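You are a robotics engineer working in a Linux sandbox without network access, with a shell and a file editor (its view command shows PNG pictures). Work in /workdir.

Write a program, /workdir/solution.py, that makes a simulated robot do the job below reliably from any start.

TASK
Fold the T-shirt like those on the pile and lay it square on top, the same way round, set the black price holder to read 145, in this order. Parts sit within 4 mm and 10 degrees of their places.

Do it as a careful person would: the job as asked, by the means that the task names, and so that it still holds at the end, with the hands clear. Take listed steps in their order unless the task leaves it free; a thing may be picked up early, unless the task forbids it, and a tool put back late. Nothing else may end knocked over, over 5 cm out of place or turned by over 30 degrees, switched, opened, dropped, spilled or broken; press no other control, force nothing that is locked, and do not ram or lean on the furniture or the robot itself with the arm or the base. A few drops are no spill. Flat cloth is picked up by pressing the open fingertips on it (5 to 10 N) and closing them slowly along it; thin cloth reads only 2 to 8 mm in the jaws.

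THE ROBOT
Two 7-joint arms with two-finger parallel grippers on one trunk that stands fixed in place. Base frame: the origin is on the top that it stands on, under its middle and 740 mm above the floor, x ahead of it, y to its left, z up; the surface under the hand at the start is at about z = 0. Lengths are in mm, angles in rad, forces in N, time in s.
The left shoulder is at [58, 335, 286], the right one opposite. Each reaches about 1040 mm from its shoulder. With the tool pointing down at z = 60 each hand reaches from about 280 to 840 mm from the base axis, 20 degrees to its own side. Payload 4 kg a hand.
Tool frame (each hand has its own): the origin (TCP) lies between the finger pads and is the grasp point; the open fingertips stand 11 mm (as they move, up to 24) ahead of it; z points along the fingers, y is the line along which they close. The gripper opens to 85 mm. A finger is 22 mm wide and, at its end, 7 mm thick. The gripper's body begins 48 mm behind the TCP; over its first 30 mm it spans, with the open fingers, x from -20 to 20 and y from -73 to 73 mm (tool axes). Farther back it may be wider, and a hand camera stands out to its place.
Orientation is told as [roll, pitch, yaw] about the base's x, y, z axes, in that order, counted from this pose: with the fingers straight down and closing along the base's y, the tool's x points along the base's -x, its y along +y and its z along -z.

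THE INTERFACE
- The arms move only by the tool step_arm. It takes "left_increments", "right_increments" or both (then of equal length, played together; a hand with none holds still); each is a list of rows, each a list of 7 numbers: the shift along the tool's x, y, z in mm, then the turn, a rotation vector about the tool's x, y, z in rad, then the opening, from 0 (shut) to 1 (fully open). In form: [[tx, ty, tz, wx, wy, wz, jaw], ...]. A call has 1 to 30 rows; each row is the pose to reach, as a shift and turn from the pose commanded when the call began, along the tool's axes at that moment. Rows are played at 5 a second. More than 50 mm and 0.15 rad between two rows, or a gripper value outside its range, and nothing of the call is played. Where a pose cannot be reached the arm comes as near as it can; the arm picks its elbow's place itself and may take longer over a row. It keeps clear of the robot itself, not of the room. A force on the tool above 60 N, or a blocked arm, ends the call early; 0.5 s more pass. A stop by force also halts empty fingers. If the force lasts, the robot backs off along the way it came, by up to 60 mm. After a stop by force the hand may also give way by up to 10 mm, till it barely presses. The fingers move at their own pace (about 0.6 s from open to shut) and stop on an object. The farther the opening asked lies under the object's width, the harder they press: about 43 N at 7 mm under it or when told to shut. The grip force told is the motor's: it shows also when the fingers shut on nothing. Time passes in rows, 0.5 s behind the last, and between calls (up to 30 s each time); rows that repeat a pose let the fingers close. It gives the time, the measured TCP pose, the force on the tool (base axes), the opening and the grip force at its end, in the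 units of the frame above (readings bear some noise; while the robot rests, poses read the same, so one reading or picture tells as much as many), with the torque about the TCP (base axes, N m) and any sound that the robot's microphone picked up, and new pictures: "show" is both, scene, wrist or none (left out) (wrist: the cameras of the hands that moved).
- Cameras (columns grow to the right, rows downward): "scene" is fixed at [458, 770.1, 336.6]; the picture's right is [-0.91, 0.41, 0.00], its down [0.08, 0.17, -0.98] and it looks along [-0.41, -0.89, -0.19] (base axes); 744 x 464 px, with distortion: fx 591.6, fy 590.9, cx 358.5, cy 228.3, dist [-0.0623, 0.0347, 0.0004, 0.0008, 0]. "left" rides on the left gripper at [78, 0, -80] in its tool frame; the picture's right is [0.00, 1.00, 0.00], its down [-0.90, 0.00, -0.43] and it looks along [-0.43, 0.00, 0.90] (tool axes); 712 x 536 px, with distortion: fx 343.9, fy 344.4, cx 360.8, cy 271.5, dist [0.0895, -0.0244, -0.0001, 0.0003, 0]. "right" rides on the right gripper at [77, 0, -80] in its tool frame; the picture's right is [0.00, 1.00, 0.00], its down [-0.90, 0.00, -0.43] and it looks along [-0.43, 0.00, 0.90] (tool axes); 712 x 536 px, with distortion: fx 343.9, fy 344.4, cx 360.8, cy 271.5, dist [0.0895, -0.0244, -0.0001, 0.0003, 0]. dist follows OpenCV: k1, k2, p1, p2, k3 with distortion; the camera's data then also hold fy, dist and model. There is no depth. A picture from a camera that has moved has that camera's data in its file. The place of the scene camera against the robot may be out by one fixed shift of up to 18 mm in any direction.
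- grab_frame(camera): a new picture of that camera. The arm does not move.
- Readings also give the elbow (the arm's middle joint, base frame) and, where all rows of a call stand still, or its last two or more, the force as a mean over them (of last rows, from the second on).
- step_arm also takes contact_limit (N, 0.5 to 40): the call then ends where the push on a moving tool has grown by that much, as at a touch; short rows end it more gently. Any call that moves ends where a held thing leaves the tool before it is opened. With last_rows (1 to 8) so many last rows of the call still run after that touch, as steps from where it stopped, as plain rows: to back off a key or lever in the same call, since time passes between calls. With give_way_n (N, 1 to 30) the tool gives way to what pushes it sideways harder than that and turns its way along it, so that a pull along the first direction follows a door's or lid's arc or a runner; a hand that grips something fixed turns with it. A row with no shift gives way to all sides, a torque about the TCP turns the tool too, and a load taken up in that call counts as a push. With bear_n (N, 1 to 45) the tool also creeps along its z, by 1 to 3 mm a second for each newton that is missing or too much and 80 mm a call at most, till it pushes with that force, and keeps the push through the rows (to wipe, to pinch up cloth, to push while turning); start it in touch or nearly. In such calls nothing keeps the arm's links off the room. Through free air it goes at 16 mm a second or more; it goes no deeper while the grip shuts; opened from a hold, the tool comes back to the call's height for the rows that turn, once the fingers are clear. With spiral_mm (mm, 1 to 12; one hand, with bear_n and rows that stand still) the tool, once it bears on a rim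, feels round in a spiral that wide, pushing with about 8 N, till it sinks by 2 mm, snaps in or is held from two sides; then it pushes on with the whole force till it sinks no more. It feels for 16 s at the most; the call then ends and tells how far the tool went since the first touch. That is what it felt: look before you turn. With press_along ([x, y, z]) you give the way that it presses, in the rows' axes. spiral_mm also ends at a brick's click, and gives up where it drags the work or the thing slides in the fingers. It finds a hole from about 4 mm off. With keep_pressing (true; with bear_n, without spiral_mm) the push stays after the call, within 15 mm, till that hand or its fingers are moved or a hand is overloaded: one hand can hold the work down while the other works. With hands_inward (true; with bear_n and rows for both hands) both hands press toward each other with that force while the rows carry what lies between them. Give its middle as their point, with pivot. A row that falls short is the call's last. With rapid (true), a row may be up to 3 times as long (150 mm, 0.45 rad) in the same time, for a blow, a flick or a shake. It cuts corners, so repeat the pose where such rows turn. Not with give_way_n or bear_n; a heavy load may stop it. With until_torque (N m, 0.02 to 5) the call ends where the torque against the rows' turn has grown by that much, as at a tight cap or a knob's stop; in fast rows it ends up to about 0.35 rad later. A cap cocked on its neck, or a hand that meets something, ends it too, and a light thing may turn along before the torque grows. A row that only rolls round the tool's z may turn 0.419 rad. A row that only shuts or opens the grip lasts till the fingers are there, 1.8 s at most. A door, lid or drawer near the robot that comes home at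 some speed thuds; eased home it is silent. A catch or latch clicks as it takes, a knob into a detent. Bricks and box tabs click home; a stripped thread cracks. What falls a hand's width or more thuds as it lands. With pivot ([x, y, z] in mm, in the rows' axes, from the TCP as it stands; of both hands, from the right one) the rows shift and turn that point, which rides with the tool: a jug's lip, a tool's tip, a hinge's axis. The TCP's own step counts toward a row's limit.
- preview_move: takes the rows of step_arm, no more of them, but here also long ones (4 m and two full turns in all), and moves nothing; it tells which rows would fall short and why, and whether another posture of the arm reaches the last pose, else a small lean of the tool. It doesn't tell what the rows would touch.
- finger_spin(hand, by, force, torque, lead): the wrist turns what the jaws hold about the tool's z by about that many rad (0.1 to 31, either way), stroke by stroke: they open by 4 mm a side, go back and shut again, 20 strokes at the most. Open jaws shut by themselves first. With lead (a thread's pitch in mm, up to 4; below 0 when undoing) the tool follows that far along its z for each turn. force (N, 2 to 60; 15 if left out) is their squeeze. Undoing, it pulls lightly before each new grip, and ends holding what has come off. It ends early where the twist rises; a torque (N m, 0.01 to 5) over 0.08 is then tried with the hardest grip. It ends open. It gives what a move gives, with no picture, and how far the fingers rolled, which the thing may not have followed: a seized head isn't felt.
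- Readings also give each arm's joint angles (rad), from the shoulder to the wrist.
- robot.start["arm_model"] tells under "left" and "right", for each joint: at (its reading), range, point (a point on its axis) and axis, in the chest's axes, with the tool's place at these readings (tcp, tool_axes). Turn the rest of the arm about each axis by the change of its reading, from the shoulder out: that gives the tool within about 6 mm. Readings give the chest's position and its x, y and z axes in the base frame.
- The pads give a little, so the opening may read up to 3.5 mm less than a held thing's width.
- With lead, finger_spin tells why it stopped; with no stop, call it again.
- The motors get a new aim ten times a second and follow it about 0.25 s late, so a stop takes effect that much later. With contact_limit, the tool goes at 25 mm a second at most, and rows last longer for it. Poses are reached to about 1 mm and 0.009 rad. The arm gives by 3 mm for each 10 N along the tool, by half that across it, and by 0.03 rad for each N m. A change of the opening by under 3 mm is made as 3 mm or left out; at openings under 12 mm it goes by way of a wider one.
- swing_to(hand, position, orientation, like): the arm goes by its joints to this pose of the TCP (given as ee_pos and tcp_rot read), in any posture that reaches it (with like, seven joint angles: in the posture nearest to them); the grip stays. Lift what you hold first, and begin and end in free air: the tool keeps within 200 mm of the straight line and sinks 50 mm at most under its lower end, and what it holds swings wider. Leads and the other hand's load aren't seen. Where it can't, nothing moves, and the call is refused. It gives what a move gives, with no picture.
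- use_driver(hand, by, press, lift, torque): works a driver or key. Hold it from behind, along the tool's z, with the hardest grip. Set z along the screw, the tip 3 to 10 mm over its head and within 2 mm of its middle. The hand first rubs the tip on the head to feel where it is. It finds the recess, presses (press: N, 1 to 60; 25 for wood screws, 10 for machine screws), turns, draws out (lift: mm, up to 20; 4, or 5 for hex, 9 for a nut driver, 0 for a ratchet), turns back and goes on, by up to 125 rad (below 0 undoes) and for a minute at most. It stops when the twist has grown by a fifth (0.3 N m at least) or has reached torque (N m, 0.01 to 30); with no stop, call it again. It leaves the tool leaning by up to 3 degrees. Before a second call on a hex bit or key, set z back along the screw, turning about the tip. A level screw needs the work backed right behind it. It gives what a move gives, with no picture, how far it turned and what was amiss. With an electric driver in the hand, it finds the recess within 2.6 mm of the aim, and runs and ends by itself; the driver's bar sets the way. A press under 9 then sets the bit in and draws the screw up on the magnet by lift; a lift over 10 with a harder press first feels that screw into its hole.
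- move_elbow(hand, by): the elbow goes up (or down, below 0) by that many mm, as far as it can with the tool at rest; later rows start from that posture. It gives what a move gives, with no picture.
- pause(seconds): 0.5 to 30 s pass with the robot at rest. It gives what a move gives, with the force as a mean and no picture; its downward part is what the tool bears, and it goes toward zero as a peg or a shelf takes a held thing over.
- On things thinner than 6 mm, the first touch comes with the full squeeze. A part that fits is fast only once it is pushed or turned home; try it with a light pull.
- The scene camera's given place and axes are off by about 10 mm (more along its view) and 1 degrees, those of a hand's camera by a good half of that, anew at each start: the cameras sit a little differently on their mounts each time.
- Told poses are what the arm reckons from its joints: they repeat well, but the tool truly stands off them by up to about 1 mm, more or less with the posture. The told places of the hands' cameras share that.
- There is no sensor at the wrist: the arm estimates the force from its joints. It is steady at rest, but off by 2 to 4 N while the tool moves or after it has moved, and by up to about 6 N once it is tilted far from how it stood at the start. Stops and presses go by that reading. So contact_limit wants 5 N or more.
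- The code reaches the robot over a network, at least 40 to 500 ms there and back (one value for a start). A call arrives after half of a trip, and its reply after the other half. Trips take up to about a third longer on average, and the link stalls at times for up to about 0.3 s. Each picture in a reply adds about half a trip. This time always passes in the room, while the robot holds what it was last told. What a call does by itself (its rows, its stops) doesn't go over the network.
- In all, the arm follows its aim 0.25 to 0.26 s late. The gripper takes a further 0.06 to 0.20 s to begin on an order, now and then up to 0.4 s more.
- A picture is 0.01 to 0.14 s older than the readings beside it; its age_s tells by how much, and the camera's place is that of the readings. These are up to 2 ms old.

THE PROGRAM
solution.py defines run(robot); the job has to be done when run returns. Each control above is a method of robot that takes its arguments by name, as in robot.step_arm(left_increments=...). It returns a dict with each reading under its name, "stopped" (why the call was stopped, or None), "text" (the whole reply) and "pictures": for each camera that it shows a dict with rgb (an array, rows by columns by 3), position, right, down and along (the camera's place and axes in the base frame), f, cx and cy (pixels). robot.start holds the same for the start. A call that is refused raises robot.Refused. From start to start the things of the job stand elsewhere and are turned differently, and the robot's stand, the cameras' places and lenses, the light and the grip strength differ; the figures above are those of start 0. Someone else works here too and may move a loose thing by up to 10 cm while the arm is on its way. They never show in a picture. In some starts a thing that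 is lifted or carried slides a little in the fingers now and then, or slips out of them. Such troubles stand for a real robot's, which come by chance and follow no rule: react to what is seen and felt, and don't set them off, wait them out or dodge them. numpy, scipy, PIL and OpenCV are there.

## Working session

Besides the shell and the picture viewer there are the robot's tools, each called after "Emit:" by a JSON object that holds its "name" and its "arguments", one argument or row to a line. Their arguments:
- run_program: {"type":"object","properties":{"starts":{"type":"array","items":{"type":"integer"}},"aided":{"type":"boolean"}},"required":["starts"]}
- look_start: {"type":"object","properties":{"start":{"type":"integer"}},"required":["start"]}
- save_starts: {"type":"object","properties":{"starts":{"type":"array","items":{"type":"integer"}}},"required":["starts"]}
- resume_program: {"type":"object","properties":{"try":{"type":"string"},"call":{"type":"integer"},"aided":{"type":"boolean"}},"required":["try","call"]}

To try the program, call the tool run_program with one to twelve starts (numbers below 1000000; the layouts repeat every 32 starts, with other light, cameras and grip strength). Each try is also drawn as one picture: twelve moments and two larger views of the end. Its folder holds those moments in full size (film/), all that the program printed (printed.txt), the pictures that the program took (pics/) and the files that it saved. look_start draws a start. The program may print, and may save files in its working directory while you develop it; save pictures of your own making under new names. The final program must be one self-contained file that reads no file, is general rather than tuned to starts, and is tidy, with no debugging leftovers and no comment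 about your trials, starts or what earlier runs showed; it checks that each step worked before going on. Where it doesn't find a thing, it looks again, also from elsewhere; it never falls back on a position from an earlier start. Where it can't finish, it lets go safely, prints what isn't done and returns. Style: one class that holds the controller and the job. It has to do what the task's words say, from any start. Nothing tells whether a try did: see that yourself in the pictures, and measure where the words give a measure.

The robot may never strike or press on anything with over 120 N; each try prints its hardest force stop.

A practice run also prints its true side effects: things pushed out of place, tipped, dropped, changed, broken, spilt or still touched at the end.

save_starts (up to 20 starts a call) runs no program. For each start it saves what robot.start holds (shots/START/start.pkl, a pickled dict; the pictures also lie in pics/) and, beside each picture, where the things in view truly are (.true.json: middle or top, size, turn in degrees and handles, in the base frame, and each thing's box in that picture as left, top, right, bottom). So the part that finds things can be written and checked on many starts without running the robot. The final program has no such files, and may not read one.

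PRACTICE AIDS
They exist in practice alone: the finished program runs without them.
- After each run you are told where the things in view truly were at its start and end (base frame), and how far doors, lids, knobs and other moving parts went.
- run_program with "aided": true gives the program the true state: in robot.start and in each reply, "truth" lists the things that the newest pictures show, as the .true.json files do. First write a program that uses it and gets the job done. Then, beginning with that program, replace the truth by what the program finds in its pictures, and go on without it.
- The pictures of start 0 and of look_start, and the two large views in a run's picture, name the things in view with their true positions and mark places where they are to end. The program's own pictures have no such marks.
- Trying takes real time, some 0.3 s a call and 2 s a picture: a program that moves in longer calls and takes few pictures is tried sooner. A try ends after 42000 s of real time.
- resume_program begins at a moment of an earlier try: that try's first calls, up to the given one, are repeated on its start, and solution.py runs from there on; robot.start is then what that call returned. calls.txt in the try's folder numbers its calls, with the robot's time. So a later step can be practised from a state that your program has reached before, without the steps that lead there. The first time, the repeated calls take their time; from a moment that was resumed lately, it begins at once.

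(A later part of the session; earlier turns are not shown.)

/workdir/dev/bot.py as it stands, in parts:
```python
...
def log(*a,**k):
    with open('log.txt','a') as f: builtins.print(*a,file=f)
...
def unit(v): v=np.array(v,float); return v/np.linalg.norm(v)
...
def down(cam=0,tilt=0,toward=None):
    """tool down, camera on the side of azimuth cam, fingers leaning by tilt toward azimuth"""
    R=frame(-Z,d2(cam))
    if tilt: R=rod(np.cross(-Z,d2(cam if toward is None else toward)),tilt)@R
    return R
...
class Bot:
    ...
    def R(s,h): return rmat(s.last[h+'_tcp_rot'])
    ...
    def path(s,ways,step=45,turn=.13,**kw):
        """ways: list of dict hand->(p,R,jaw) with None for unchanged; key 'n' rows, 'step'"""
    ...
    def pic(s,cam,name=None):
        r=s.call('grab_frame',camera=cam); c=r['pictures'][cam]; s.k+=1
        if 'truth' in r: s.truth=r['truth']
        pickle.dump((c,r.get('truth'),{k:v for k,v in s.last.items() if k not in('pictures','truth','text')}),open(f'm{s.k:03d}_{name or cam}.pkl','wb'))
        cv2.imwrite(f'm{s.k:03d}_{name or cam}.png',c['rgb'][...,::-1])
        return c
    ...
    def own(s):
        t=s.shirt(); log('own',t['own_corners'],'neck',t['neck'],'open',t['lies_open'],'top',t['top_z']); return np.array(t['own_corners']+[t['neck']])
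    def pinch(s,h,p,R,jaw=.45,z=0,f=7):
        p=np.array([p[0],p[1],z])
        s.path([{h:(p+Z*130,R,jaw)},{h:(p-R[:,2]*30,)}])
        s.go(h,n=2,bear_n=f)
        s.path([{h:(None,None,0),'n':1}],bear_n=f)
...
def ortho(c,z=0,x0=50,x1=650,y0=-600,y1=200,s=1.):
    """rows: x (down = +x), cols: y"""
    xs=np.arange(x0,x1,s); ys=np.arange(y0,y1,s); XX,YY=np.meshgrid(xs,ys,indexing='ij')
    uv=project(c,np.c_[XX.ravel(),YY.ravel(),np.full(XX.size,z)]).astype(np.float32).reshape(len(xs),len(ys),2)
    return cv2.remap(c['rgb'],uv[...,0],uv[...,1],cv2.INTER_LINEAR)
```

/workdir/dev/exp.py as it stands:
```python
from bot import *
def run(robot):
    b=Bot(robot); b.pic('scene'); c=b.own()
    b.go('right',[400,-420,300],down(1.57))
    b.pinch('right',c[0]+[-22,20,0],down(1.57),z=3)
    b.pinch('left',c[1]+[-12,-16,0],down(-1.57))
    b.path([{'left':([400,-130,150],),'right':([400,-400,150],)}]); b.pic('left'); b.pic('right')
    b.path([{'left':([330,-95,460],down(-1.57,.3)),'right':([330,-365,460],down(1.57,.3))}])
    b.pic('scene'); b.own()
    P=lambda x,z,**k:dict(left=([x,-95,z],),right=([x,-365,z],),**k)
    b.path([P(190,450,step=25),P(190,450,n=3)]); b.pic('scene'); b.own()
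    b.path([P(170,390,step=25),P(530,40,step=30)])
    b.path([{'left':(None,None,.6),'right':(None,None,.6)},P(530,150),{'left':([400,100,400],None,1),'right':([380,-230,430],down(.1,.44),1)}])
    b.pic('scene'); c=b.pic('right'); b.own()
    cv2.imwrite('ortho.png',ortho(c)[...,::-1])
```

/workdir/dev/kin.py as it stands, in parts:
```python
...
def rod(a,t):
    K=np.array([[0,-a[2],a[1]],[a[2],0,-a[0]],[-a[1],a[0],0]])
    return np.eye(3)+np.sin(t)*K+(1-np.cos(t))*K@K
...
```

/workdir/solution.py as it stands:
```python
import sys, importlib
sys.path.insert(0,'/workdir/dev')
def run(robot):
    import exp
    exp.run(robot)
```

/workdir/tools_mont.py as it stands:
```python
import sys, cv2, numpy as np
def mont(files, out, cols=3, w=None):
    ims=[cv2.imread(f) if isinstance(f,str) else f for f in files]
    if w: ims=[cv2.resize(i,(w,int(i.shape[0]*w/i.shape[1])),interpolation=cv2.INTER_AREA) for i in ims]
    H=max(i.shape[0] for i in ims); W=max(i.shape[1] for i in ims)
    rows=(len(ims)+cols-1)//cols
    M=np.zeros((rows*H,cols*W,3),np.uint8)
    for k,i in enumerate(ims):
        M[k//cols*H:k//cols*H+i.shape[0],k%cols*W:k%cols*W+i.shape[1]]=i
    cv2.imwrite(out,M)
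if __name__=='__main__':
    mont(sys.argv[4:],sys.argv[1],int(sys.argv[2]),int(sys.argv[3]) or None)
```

View /workdir/view/a.jpg

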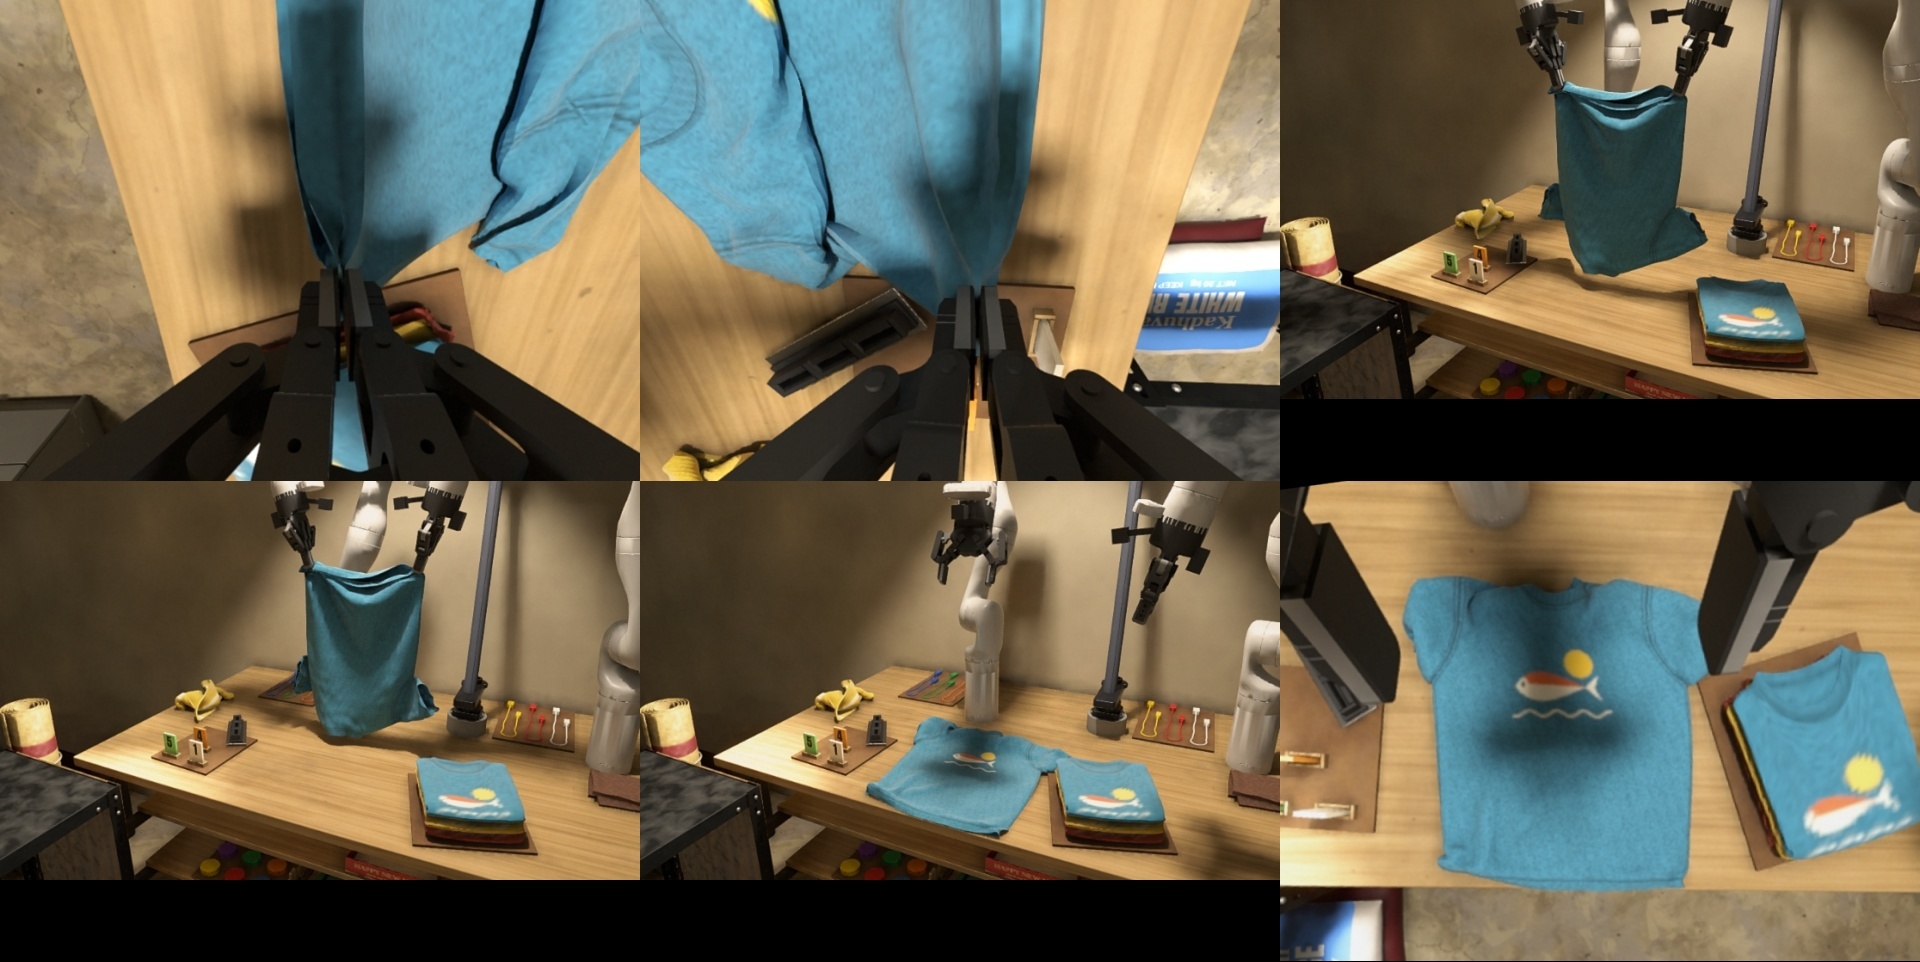

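```bash
cd /workdir
python3 - <<'E'
import sys,pickle; sys.path.insert(0,'dev')
from bot import *
c,t,l=pickle.load(open('runs/011_start9/m007_right.pkl','rb')) if os.path.exists('runs/011_start9/m007_right.pkl') else None
o=ortho(c,5,120,420,-480,20,.4)
cv2.imwrite('view/a.jpg',o[...,::-1])
E
tail -1 runs/011_start9/calls.txt
```

```text
43 95.4 s grab_frame
```

View /workdir/view/a.jpg

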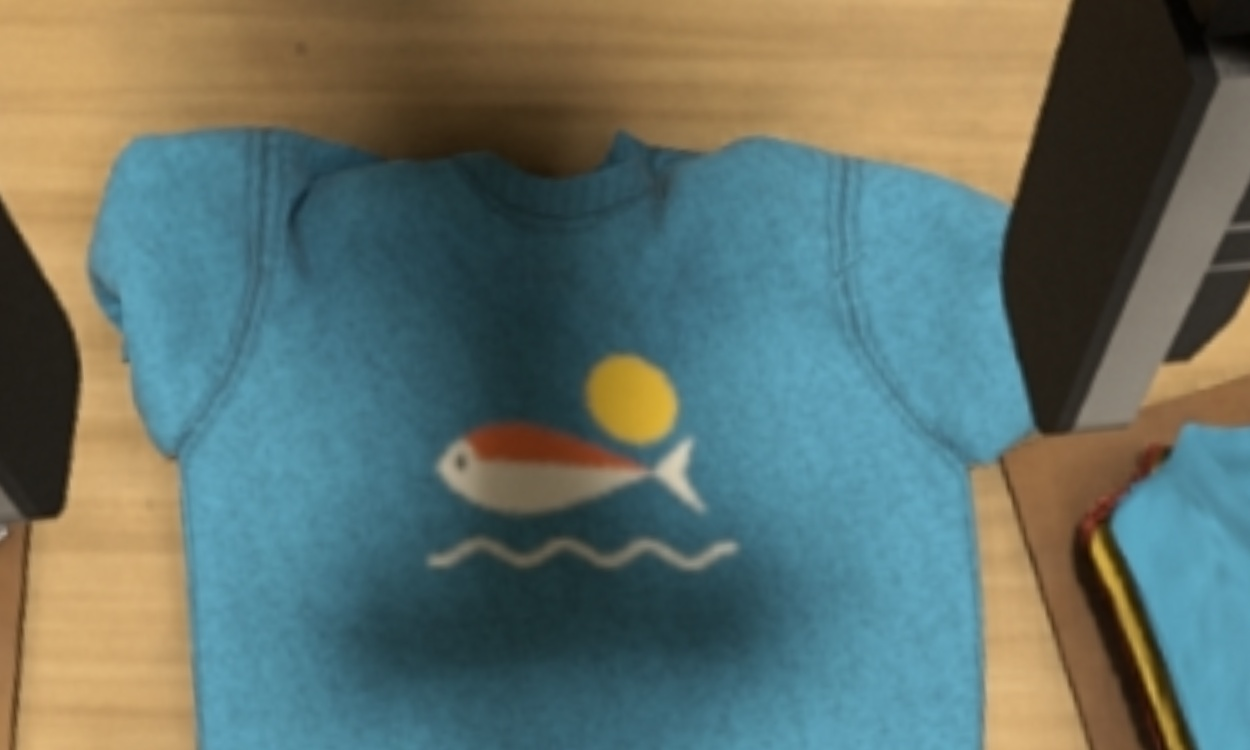

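```bash
cd /workdir; cat >> dev/bot.py <<'E'
def variant():
    k=0
    while True:
        try: os.mkdir(f'/workdir/dev/var/{k}'); return k
        except FileExistsError: k+=1
def arc(p,q,n,hgt,z0=24,z1=40):
    out=[]
    for k in range(1,n+1):
        a=np.pi*k/n; u=(1-np.cos(a))/2
        o=np.array(p,float)+(np.array(q,float)-p)*u; o[2]=z0+(z1-z0)*u+hgt*np.sin(a); out.append((o,u))
    return out
E
rm -rf dev/var; mkdir dev/var; cat > dev/exp.py <<'E'
from bot import *
def run(robot):
    v=variant(); log('variant',v,time.time())
    b=Bot(robot); b.pic('scene'); c=b.own()
    H0=np.array([525,-97,0.]); H1=np.array([525,-187,0.])
    S0=np.array([245,-52,0.]); S1=np.array([245,-245,0.])
    Rr=down(0); Rl=down(0)
    def tl(R,u): return rod(X,.6*u)@R
    if v==0:
        b.pinch('right',H0,Rr); b.pinch('left',S0,Rl)
        b.path([{'right':(h,tl(Rr,u)),'left':(s,tl(Rl,u))} for (h,u),(s,_) in zip(arc(H0,H1,10,35),arc(S0,S1,10,80))])
        b.pic('scene')
        b.path([{'left':(None,None,.4),'right':(None,None,.4)},{'left':(S1+[0,-20,130],),'right':(H1+[0,-20,130],)}])
    else:
        b.pinch('left',S0,Rl)
        b.path([{'left':(s,tl(Rl,u))} for (s,u) in arc(S0,S1,10,80)]); b.pic('scene')
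        b.path([{'left':(None,None,.4)},{'left':(S1+[0,-20,130],)},{'left':([400,100,300],Rl)}]); b.pic('scene')
        b.pinch('right',H0,Rr)
        b.path([{'right':(s,tl(Rr,u))} for (s,u) in arc(H0,H1,8,35)])
        b.path([{'right':(None,None,.4)},{'right':(H1+[0,-20,130],)}])
    b.path([{'left':([400,100,400],Rl,1),'right':([330,-230,430],down(0,.44),1)}])
    b.pic('scene'); c=b.pic('right'); b.own()
    cv2.imwrite('ortho.png',ortho(c)[...,::-1]); log(time.time())
E
```

```text
(no output)
```

Emit:
{"name": "resume_program", "arguments": {
  "try": "runs/011_start9",
  "call": 43,
  "aided": true
}}

```text
start 9: the program ran to its end; ended at 116 s after 13 calls; force stops 0; side effects: none; picture: runs/012_start9/film.png
truly, at the start (base frame, mm): blue t-shirt middle [300.0, -197.0, 32.0], its own corners (two of the hem, then the upper outer ends) [[304.0, -276.0, 1.0], [295.0, -204.0, 1.0], [398.0, -148.0, 1.0], [223.0, -252.0, 1.0]], the middle of its top edge [322.0, -113.0, 5.0], 20% lying open; price holder middle [283.0, -529.0, 17.0], turned -147.0 degrees; number tile middle [463.0, -514.0, 35.0], turned 87.0 degrees; number tile middle [401.0, -551.0, 35.0], turned 87.0 degrees; number tile middle [459.0, -594.0, 35.0], turned 87.0 degrees; folded t-shirt middle [383.0, 67.0, 58.0], turned 108.0 degrees; folded t-shirt middle [387.0, 67.0, 37.0], turned 109.0 degrees; number board middle [386.0, -550.0, 8.0], turned 87.0 degrees; folded t-shirt middle [377.0, 68.0, 16.0], turned 107.0 degrees; shirt board middle [382.0, 68.0, 3.0], turned 108.0 degrees
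truly, at the end (base frame, mm): blue t-shirt middle [340.0, -253.0, 8.0], its own corners (two of the hem, then the upper outer ends) [[560.0, -375.0, 2.0], [553.0, -172.0, 13.0], [243.0, -185.0, 17.0], [250.0, -412.0, 1.0]], the middle of its top edge [209.0, -264.0, 2.0], 69% lying open; price holder middle [283.0, -529.0, 17.0], turned -147.0 degrees; number tile middle [463.0, -514.0, 35.0], turned 87.0 degrees; number tile middle [401.0, -551.0, 35.0], turned 87.0 degrees; number tile middle [459.0, -594.0, 35.0], turned 87.0 degrees; folded t-shirt middle [383.0, 67.0, 58.0], turned 108.0 degrees; folded t-shirt middle [387.0, 67.0, 37.0], turned 109.0 degrees; folded t-shirt middle [377.0, 68.0, 16.0], turned 107.0 degrees; shirt board middle [382.0, 68.0, 3.0], turned 108.0 degrees
```

Emit:
{"name": "resume_program", "arguments": {
  "try": "runs/011_start9",
  "call": 43,
  "aided": true
}}

```text
start 9: the program ran to its end; ended at 125 s after 16 calls; force stops 0; side effects: none; picture: runs/013_start9/film.png
truly, at the start (base frame, mm): blue t-shirt middle [300.0, -197.0, 32.0], its own corners (two of the hem, then the upper outer ends) [[304.0, -276.0, 1.0], [295.0, -204.0, 1.0], [398.0, -148.0, 1.0], [223.0, -252.0, 1.0]], the middle of its top edge [322.0, -113.0, 5.0], 20% lying open; price holder middle [283.0, -529.0, 17.0], turned -147.0 degrees; number tile middle [463.0, -514.0, 35.0], turned 87.0 degrees; number tile middle [401.0, -551.0, 35.0], turned 87.0 degrees; number tile middle [459.0, -594.0, 35.0], turned 87.0 degrees; folded t-shirt middle [383.0, 67.0, 58.0], turned 108.0 degrees; folded t-shirt middle [387.0, 67.0, 37.0], turned 109.0 degrees; number board middle [386.0, -550.0, 8.0], turned 87.0 degrees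; folded t-shirt middle [377.0, 68.0, 16.0], turned 107.0 degrees; shirt board middle [382.0, 68.0, 3.0], turned 108.0 degrees
truly, at the end (base frame, mm): blue t-shirt middle [333.0, -258.0, 10.0], its own corners (two of the hem, then the upper outer ends) [[533.0, -389.0, 2.0], [522.0, -80.0, 5.0], [234.0, -201.0, 31.0], [241.0, -412.0, 1.0]], the middle of its top edge [209.0, -266.0, 2.0], 68% lying open; price holder middle [283.0, -529.0, 17.0], turned -147.0 degrees; number tile middle [463.0, -514.0, 35.0], turned 87.0 degrees; number tile middle [401.0, -551.0, 35.0], turned 87.0 degrees; number tile middle [459.0, -594.0, 35.0], turned 87.0 degrees; folded t-shirt middle [383.0, 67.0, 58.0], turned 108.0 degrees; folded t-shirt middle [387.0, 67.0, 37.0], turned 109.0 degrees; folded t-shirt middle [377.0, 68.0, 16.0], turned 107.0 degrees; shirt board middle [382.0, 68.0, 3.0], turned 108.0 degrees; number board middle [386.0, -550.0, 8.0], turned 87.0 degrees
```

```bash
cd /workdir; cat runs/012_start9/log.txt | cut -c1-150; grep -v '^\[' runs/013_start9/log.txt; python3 tools_mont.py view/a.jpg 3 640 runs/012_start9/m00[23]*.png runs/012_start9/ortho.png runs/013_start9/m00[34]*.png runs/013_start9/ortho.png
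```

```text
variant 0 1798773092.9188268
[1] grab_frame t=None real=0.8 l[399, 100, 399] F[-1.5, -0.6, -0.6] g82.8 r[381, -229, 430] F[-0.7, 1.5, 1.2] g85.2  taken
own [[532.0, -390.0, 2.0], [553.0, -84.0, 6.0], [239.0, -42.0, 5.0], [241.0, -412.0, 1.0]] neck [209.0, -265.0, 3.0] open 0.83 top 41.0
[2] step_arm t=98.6 real=4.9 l[399, 100, 399] F[-1.5, -0.6, -0.7] g82.8 r[524, -97, 30] F[-0.1, -0.8, 1.6] g38.8  
[3] step_arm t=99.6 real=7.6 l[399, 100, 399] F[-1.5, -0.6, -0.6] g82.8 r[524, -97, 26] F[0.4, -0.9, 3.2] g38.8  
[4] step_arm t=101.2 real=13.7 l[399, 100, 399] F[-1.5, -0.6, -0.6] g82.8 r[524, -97, 26] F[-0.9, -1.3, 7.2] g3.1  
[5] step_arm t=105.0 real=31.0 l[244, -53, 31] F[-1.8, 0.2, 1.1] g38.4 r[524, -97, 26] F[-0.8, -1.3, 7.1] g3.1  
[6] step_arm t=106.0 real=9.1 l[244, -53, 28] F[-1.5, -0.3, 3.0] g38.4 r[524, -97, 26] F[-0.8, -1.3, 7.1] g3.1  
[7] step_arm t=108.2 real=22.0 l[245, -53, 28] F[-1.5, 0.2, 5.7] g2.5 r[524, -97, 26] F[-0.8, -1.2, 7.1] g3.1  
[8] step_arm t=110.3 real=20.3 l[245, -190, 102] F[-3.6, 0.0, -0.8] g2.5 r[524, -169, 63] F[-1.1, 0.9, -0.7] g3.1  left hand out of reach, approached 
[9] grab_frame t=None real=1.3 l[245, -190, 102] F[-3.6, 0.0, -0.8] g2.5 r[524, -169, 63] F[-1.1, 0.9, -0.7] g3.1  taken
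[10] step_arm t=111.9 real=9.5 l[245, -205, 108] F[-3.9, 0.1, -2.5] g34.4 r[525, -188, 96] F[2.5, 0.5, -2.3] g34.1  left hand out of reach, approached
[11] step_arm t=115.8 real=3.4 l[400, 101, 399] F[-0.5, 0.0, -0.8] g85.2 r[330, -231, 431] F[-0.3, -0.2, 0.7] g84.9  
[12] grab_frame t=None real=0.7 l[400, 101, 399] F[-0.5, 0.0, -0.8] g85.2 r[330, -231, 431] F[-0.3, -0.2, 0.7] g84.9  taken
[13] grab_frame t=None real=0.6 l[400, 101, 399] F[-0.5, 0.0, -0.8] g85.2 r[330, -231, 431] F[-0.3, -0.2, 0.7] g84.9  taken
own [[560.0, -375.0, 2.0], [553.0, -172.0, 13.0], [243.0, -185.0, 17.0], [250.0, -412.0, 1.0]] neck [209.0, -264.0, 2.0] open 0.69 top 45.0
1798773217.9956312
variant 1 1798773238.2426043
own [[532.0, -390.0, 2.0], [553.0, -84.0, 6.0], [239.0, -42.0, 5.0], [241.0, -412.0, 1.0]] neck [209.0, -265.0, 3.0] open 0.83 top 41.0
own [[533.0, -389.0, 2.0], [522.0, -80.0, 5.0], [234.0, -201.0, 31.0], [241.0, -412.0, 1.0]] neck [209.0, -266.0, 2.0] open 0.68 top 54.0
1798773357.3974042
```

View /workdir/view/a.jpg

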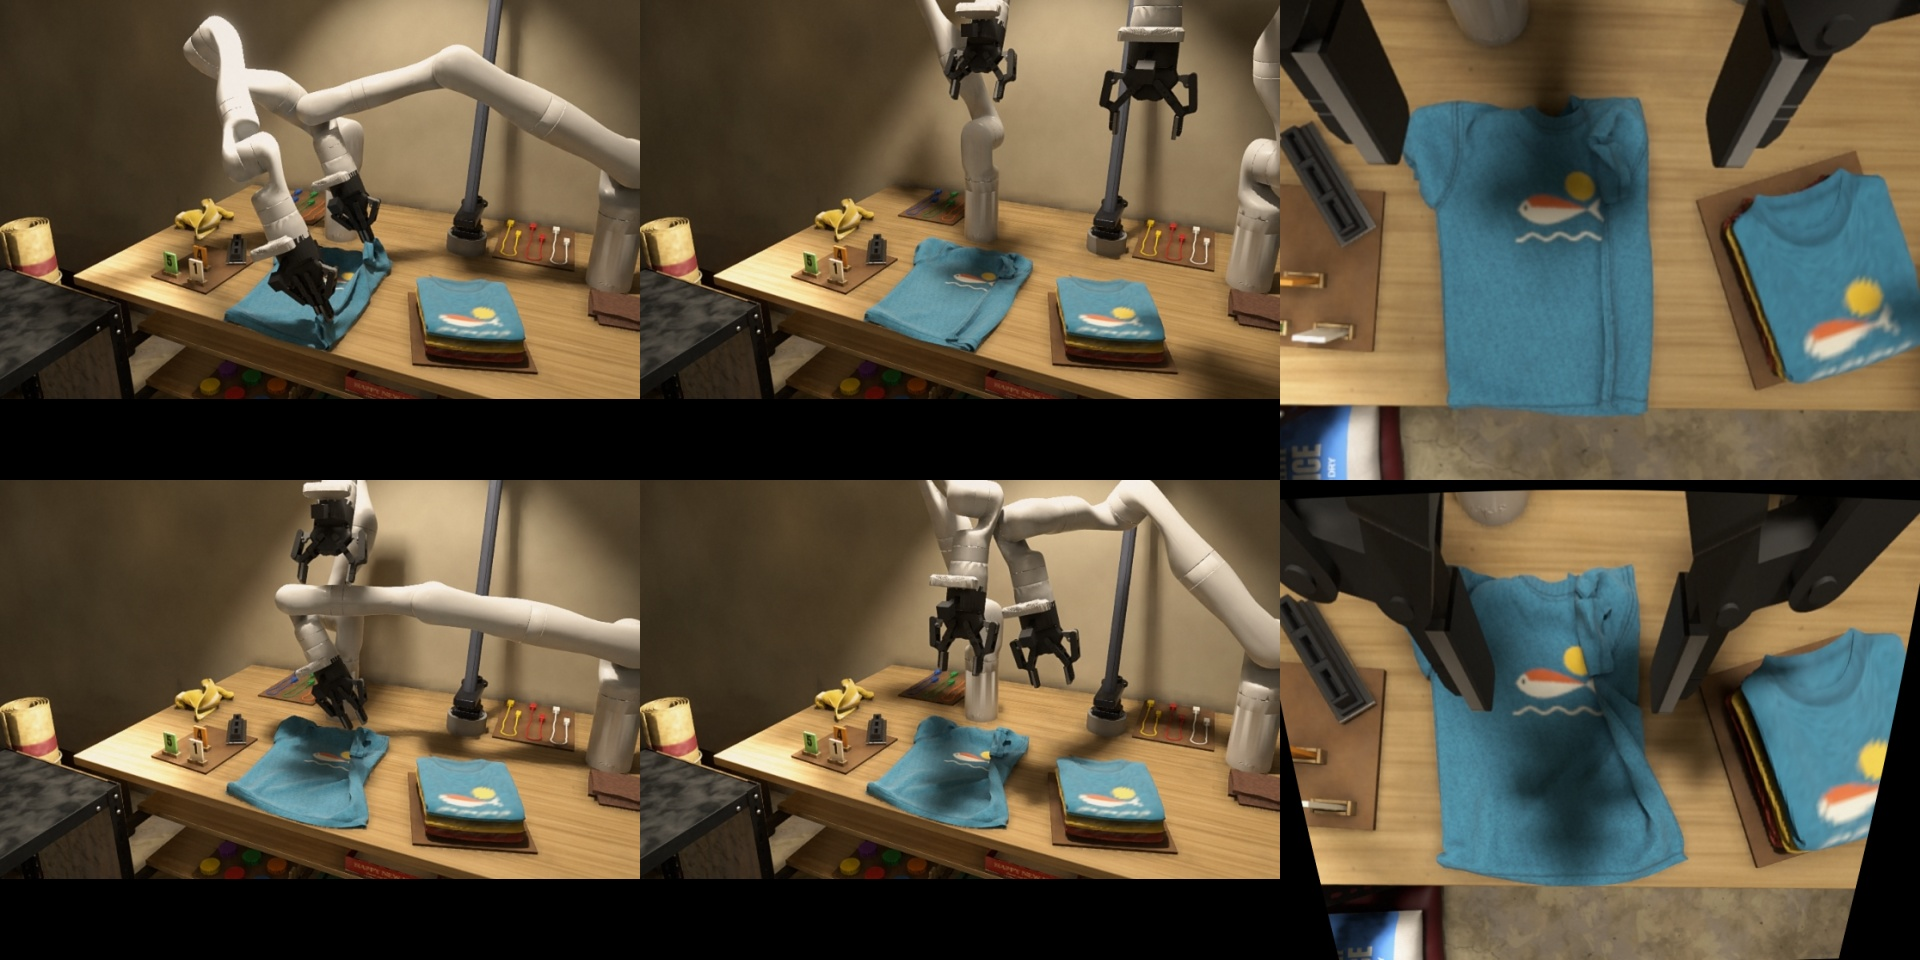

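```bash
cd /workdir
cat > dev/plotlay.py <<'E'
import json,cv2,numpy as np,sys
sys.path.insert(0,'/workdir'); from tools_mont import mont
def things(s):
    T={}
    for c in ('scene','left','right'):
        for t in json.load(open(f'/workdir/shots/{s}/pics/000_{c}.true.json'))['things']: T[(t['name'],tuple(t['centre']))]=t
    return list(T.values())
if __name__=='__main__':
  ims=[]
  for s in range(32):
    k=.36; im=np.full((int(620*k),int(950*k),3),255,np.uint8); P=lambda p:(int((p[1]+680)*k),int((p[0]+20)*k))
    for c,r in(((60,-330),46),((60,330),46),((0,0),55)): cv2.circle(im,P(c),int(r*k),(90,90,90),-1)
    cv2.line(im,P((557,-800)),P((557,400)),(0,0,0))
    for t in things(s):
        if 'size' not in t or 'plug' in t['name']: continue
        a=np.radians(t['yaw']); u=np.array([np.cos(a),np.sin(a)]); v=np.array([-u[1],u[0]]); c=np.array(t['centre'][:2]); w,h=t['size'][:2]
        if t['name']=='price holder' and 0: w,h=h,w
        pts=np.array([P(c+u*w/2*i+v*h/2*j) for i,j in((1,1),(1,-1),(-1,-1),(-1,1))])
        cv2.polylines(im,[pts],True,{'price holder':(0,0,0),'number tile':(0,0,255),'folded t-shirt':(255,0,0)}.get(t['name'],(120,170,220)),2 if t['name']=='price holder' else 1)
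    sh=[(0,153),(250,153),(260,190),(345,235),(385,135),(405,65),(388,0)]; sh=sh+[(a,-b) for a,b in sh[::-1]]
    cv2.polylines(im,[np.array([P((145+a,-235+b)) for a,b in sh])],True,(0,180,0))
    cv2.putText(im,str(s),(5,20),0,.6,(0,0,0)); ims.append(im)
  mont(ims,'/workdir/view/a.png',6)
E
python3 dev/plotlay.py
```

```text
(no output)
```

View /workdir/view/a.png

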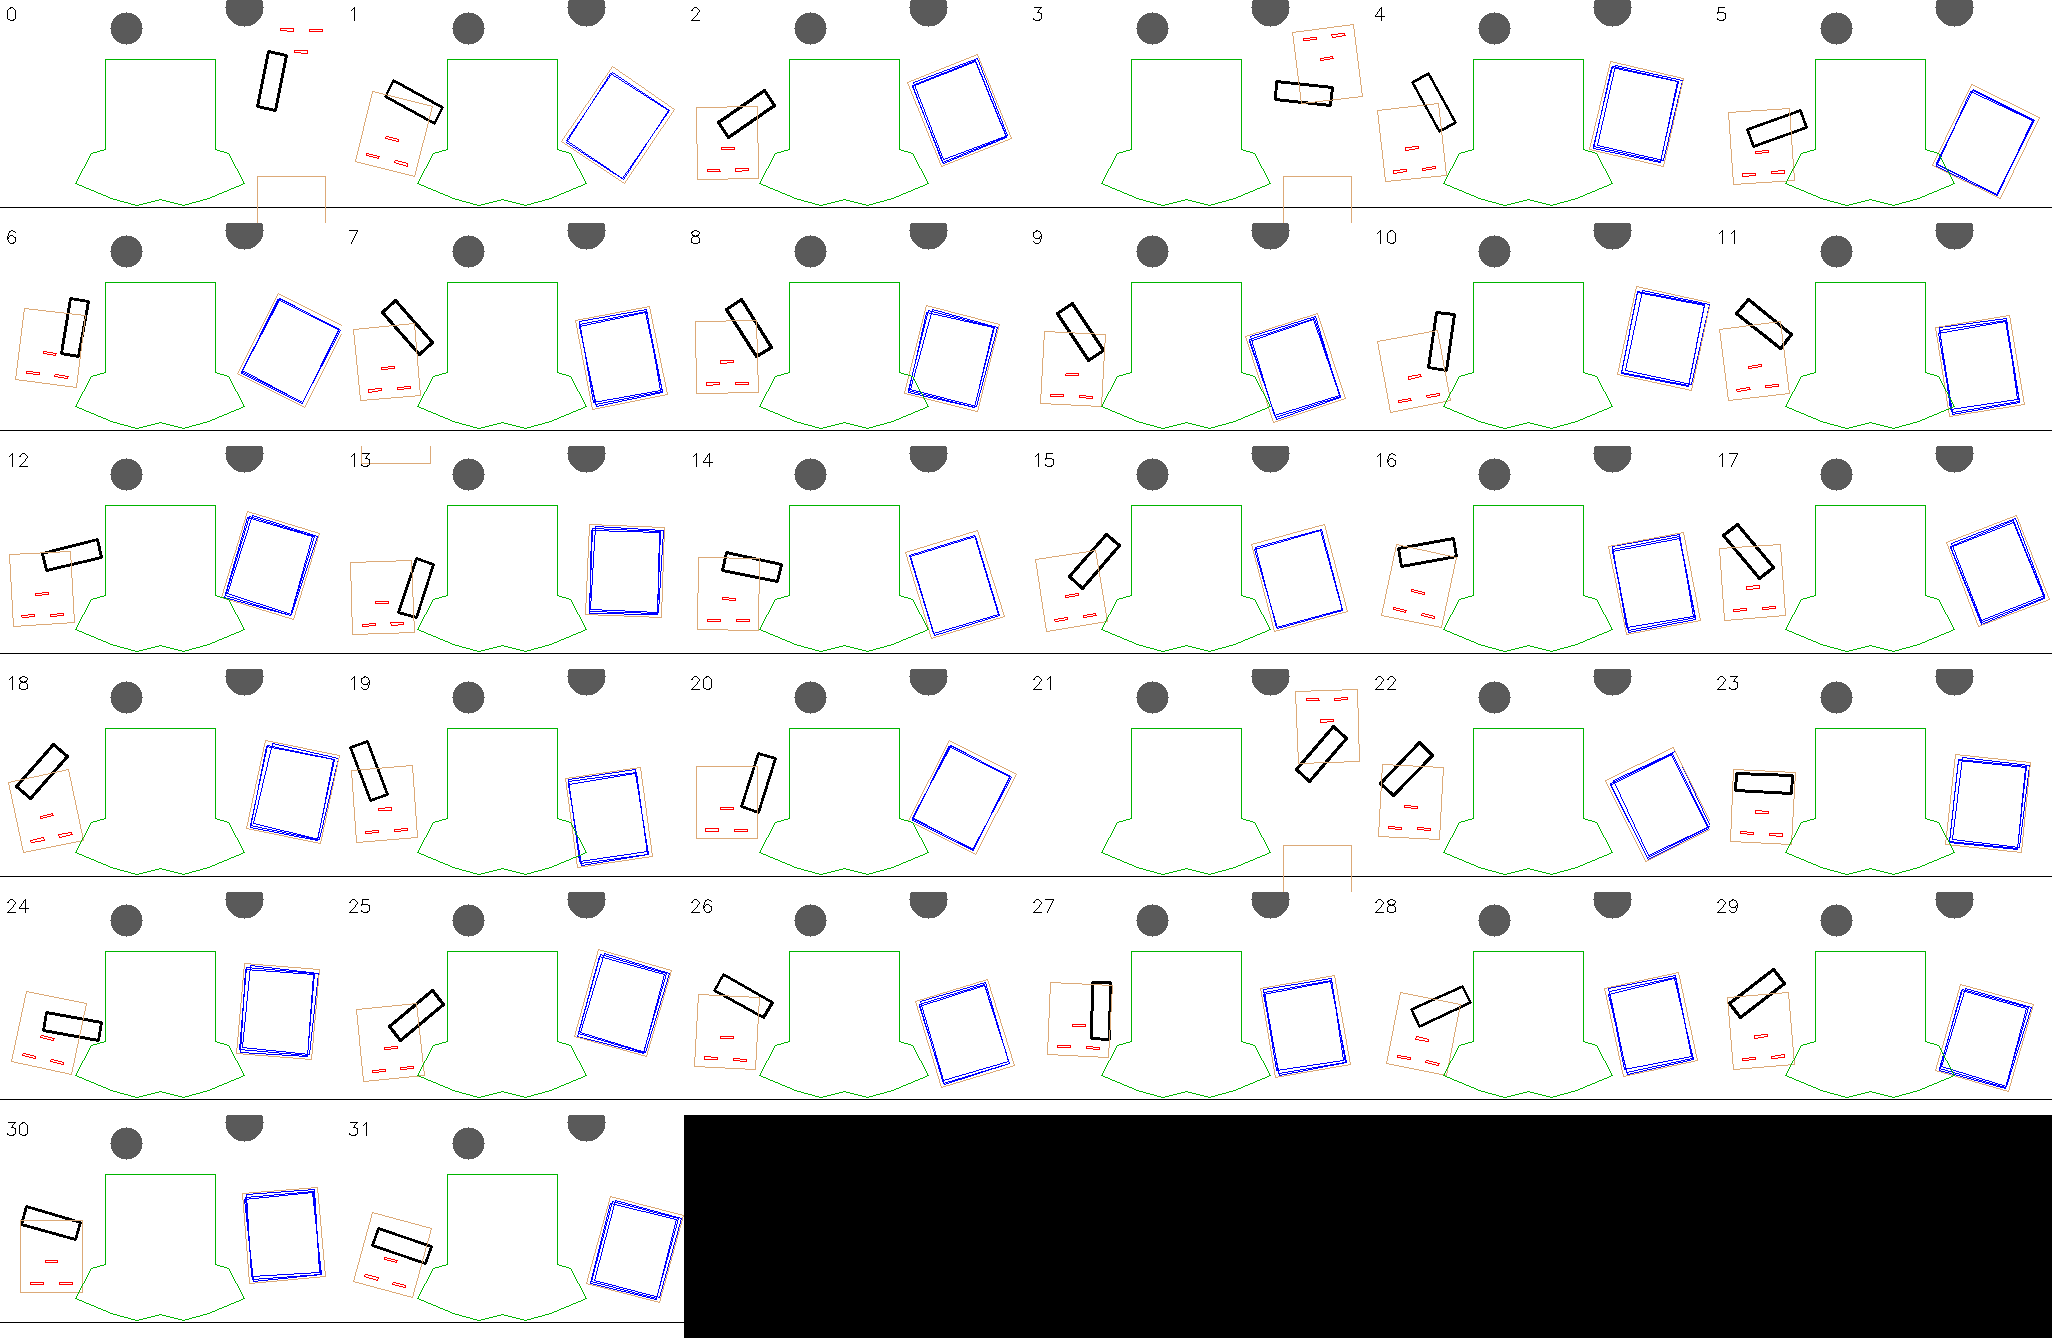

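```bash
cd /workdir; cat >> dev/bot.py <<'E'
def lean(cam,lx=0,ly=0):
    """fingers point down and toward (lx,ly) [rad]; camera on azimuth cam"""
    t=np.hypot(lx,ly); return down(cam,t,np.arctan2(ly,lx)) if t else down(cam)
def look(b,name='ortho',x=330):
    b.path([{'left':([400,130,380],lean(-.6),1),'right':([x,-230,430],lean(0,.44),1)}])
    c=b.pic('right'); b.own(); cv2.imwrite(name+'.png',ortho(c,4)[...,::-1]); return c
E
cat > dev/exp.py <<'E'
from bot import *
def run(robot):
    b=Bot(robot); log(time.time())
    P=lambda x,z,lx,lr,**k:dict(left=([x,-100,z],lean(-1.57,lx,-.25)),right=([x,-372,z],lean(1.57,lr,.1)),**k)
    b.path([P(610,460,.5,.6),P(600,385,.4,.4,step=30),P(400,210,.1,0,step=30)]); b.pic('scene')
    b.path([P(205,50,0,-.55,step=30)])
    b.path([{'left':(None,None,.5),'right':(None,None,.5)},P(215,170,0,-.55),P(330,300,0,0)])
    look(b,x=400); b.pic('scene')
E
```

```text
(no output)
```

Emit:
{"name": "resume_program", "arguments": {
  "try": "runs/011_start9",
  "call": 37,
  "aided": true
}}

```text
start 9: the program ran to its end; ended at 97 s after 7 calls; force stops 0; side effects: none; picture: runs/014_start9/film.png
truly, at the start (base frame, mm): blue t-shirt middle [300.0, -197.0, 32.0], its own corners (two of the hem, then the upper outer ends) [[304.0, -276.0, 1.0], [295.0, -204.0, 1.0], [398.0, -148.0, 1.0], [223.0, -252.0, 1.0]], the middle of its top edge [322.0, -113.0, 5.0], 20% lying open; price holder middle [283.0, -529.0, 17.0], turned -147.0 degrees; number tile middle [463.0, -514.0, 35.0], turned 87.0 degrees; number tile middle [401.0, -551.0, 35.0], turned 87.0 degrees; number tile middle [459.0, -594.0, 35.0], turned 87.0 degrees; folded t-shirt middle [383.0, 67.0, 58.0], turned 108.0 degrees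; folded t-shirt middle [387.0, 67.0, 37.0], turned 109.0 degrees; number board middle [386.0, -550.0, 8.0], turned 87.0 degrees; folded t-shirt middle [377.0, 68.0, 16.0], turned 107.0 degrees; shirt board middle [382.0, 68.0, 3.0], turned 108.0 degrees
truly, at the end (base frame, mm): blue t-shirt middle [380.0, -258.0, 4.0], its own corners (two of the hem, then the upper outer ends) [[157.0, -383.0, 31.0], [177.0, -93.0, 17.0], [501.0, -45.0, 12.0], [494.0, -420.0, 14.0]], the middle of its top edge [575.0, -282.0, -2.0], 93% lying open; price holder middle [283.0, -529.0, 17.0], turned -147.0 degrees; number tile middle [463.0, -514.0, 35.0], turned 87.0 degrees; number tile middle [401.0, -551.0, 35.0], turned 87.0 degrees; number tile middle [459.0, -594.0, 35.0], turned 87.0 degrees; folded t-shirt middle [383.0, 67.0, 58.0], turned 108.0 degrees; folded t-shirt middle [387.0, 67.0, 37.0], turned 109.0 degrees; folded t-shirt middle [377.0, 68.0, 16.0], turned 107.0 degrees; shirt board middle [382.0, 68.0, 3.0], turned 108.0 degrees
```

```bash
cd /workdir; cat runs/014_start9/log.txt | cut -c1-250; python3 tools_mont.py view/a.jpg 2 0 runs/014_start9/m00[3]*.png runs/014_start9/ortho.png
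```

```text
1798773762.629752
[1] step_arm t=88.0 real=41.2 l[401, -102, 209] F[-1.1, -0.1, -1.7] g2.8 r[401, -373, 211] F[-0.3, 1.4, 2.2] g2.5  
[2] grab_frame t=None real=1.3 l[401, -102, 209] F[-1.1, -0.1, -1.7] g2.8 r[401, -373, 211] F[-0.3, 1.4, 2.2] g2.5  taken
[3] step_arm t=90.6 real=21.5 l[205, -99, 50] F[0.9, -0.6, -0.5] g2.8 r[205, -372, 50] F[0.9, 2.1, 3.0] g2.5  
[4] step_arm t=93.5 real=11.0 l[332, -101, 300] F[-0.6, 0.4, -1.7] g42.8 r[330, -372, 301] F[0.5, 1.6, -0.7] g42.5  
[5] step_arm t=96.7 real=2.2 l[400, 131, 379] F[-0.8, 0.2, 0.1] g85.2 r[401, -230, 429] F[-2.1, 0.3, 1.4] g85.2  
[6] grab_frame t=None real=0.6 l[400, 131, 379] F[-0.8, 0.2, 0.1] g85.2 r[401, -230, 429] F[-2.1, 0.3, 1.4] g85.2  taken
own [[157.0, -383.0, 31.0], [177.0, -93.0, 17.0], [501.0, -45.0, 12.0], [494.0, -420.0, 14.0]] neck [575.0, -282.0, -2.0] open 0.93 top 32.0
[7] grab_frame t=None real=0.6 l[400, 131, 379] F[-0.8, 0.2, 0.1] g85.2 r[401, -230, 429] F[-2.1, 0.3, 1.4] g85.2  taken
```

View /workdir/view/a.jpg

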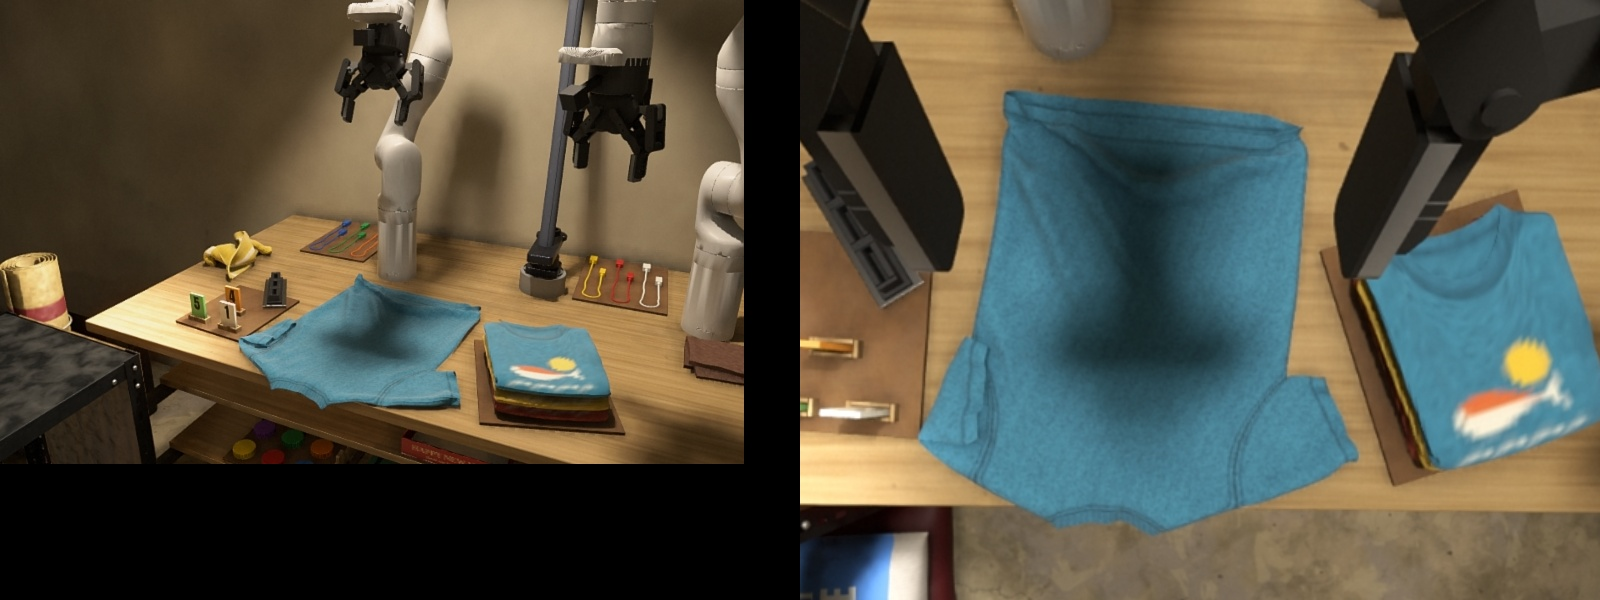

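```bash
cd /workdir; tail -1 runs/014_start9/calls.txt; cat >> dev/bot.py <<'E'
def slerp(A,B,u): return A@Rot.from_rotvec(Rot.from_matrix(A.T@B).as_rotvec()*u).as_matrix()
def pinch2(b,T,jaw=.45,f=7,z=0):
    """T: hand->(xy,R)"""
    tip={h:np.array([p[0],p[1],z]) for h,(p,R) in T.items()}
    b.path([{h:(tip[h]-T[h][1][:,2]*30+Z*110,T[h][1],jaw) for h in T},{h:(tip[h]-T[h][1][:,2]*22+Z*6,) for h in T}])
    b.path([{**{h:() for h in T},'n':2}],bear_n=f)
    b.path([{h:(None,None,0) for h in T}],bear_n=f)
def carry(b,T,n=12,z1=14):
    """T: hand->(xy target of the tips,R end,height)"""
    ws=[]
    for k in range(1,n+1):
        a=np.pi*k/n; u=(1-np.cos(a))/2; w={}
        for h,(q,R1,hg) in T.items():
            t0=b.p(h)+b.R(h)[:,2]*24; t1=np.array([q[0],q[1],z1]); R=slerp(b.R(h),R1,k/n)
            w[h]=(t0+(t1-t0)*u+Z*hg*np.sin(a)-R[:,2]*24,R)
        ws.append(w)
    b.path(ws)
def release(b,hs,jaw=.4):
    b.path([{h:(None,None,jaw) for h in hs},{h:(b.p(h)+Z*110,) for h in hs}])
E
cat > dev/exp.py <<'E'
from bot import *
def run(robot):
    b=Bot(robot); log(time.time())
    o=np.array([167,-238.]); u=unit([.994,-.107]); v=np.array([-u[1],u[0]])
    def mir(p,side,half=97,loop=8):
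        p=np.array(p,float); d=(p-o)@v*side; return p-v*side*(2*(d-half)-loop)
    n0=[205,-106]; f0=[492,-60]
    b.path([{'right':([260,-250,330],lean(0),.45),'left':([480,0,300],lean(0),.45)}])
    pinch2(b,{'right':(n0,lean(0,-.1)),'left':(f0,lean(.3))})
    carry(b,{'right':(mir(n0,1),lean(0,-.3),38),'left':(mir(f0,1),lean(0,.15,0),85)})
    b.pic('scene'); release(b,H)
    n0=[195,-380]; f0=[492,-460]
    b.path([{'right':([200,-370,180],lean(0,-.55)),'left':([490,-380,200],lean(-1.08,.35,-.6))}])
    pinch2(b,{'right':(n0,lean(0,-.55)),'left':(f0,lean(-1.08,.37,-.68))})
    b.pic('scene')
    carry(b,{'right':(mir(n0,-1),lean(0,-.55),38),'left':(mir(f0,-1),lean(-.3,.25,-.3),70)})
    b.pic('scene'); release(b,H)
    b.path([{'left':([450,50,350],lean(-.6),1),'right':([300,-300,300],lean(0))}])
    look(b,x=400); b.pic('scene'); log(time.time())
E
```

```text
44 97.0 s grab_frame
```

Emit:
{"name": "resume_program", "arguments": {
  "try": "runs/014_start9",
  "call": 44,
  "aided": true
}}

```text
start 9: the program ran to its end; ended at 130 s after 19 calls; force stops 0; side effects: none; picture: runs/015_start9/film.png
truly, at the start (base frame, mm): blue t-shirt middle [300.0, -197.0, 32.0], its own corners (two of the hem, then the upper outer ends) [[304.0, -276.0, 1.0], [295.0, -204.0, 1.0], [398.0, -148.0, 1.0], [223.0, -252.0, 1.0]], the middle of its top edge [322.0, -113.0, 5.0], 20% lying open; price holder middle [283.0, -529.0, 17.0], turned -147.0 degrees; number tile middle [463.0, -514.0, 35.0], turned 87.0 degrees; number tile middle [401.0, -551.0, 35.0], turned 87.0 degrees; number tile middle [459.0, -594.0, 35.0], turned 87.0 degrees; folded t-shirt middle [383.0, 67.0, 58.0], turned 108.0 degrees; folded t-shirt middle [387.0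, 67.0, 37.0], turned 109.0 degrees; number board middle [386.0, -550.0, 8.0], turned 87.0 degrees; folded t-shirt middle [377.0, 68.0, 16.0], turned 107.0 degrees; shirt board middle [382.0, 68.0, 3.0], turned 108.0 degrees
truly, at the end (base frame, mm): blue t-shirt middle [372.0, -280.0, 6.0], its own corners (two of the hem, then the upper outer ends) [[152.0, -375.0, 31.0], [159.0, -200.0, 17.0], [480.0, -267.0, 28.0], [492.0, -415.0, 14.0]], the middle of its top edge [571.0, -273.0, 1.0], 71% lying open; price holder middle [283.0, -529.0, 17.0], turned -147.0 degrees; number tile middle [463.0, -514.0, 35.0], turned 87.0 degrees; number tile middle [401.0, -551.0, 35.0], turned 87.0 degrees; number tile middle [459.0, -594.0, 35.0], turned 87.0 degrees; folded t-shirt middle [383.0, 67.0, 58.0], turned 108.0 degrees; folded t-shirt middle [387.0, 67.0, 37.0], turned 109.0 degrees; folded t-shirt middle [377.0, 68.0, 16.0], turned 107.0 degrees; shirt board middle [382.0, 68.0, 3.0], turned 108.0 degrees
```

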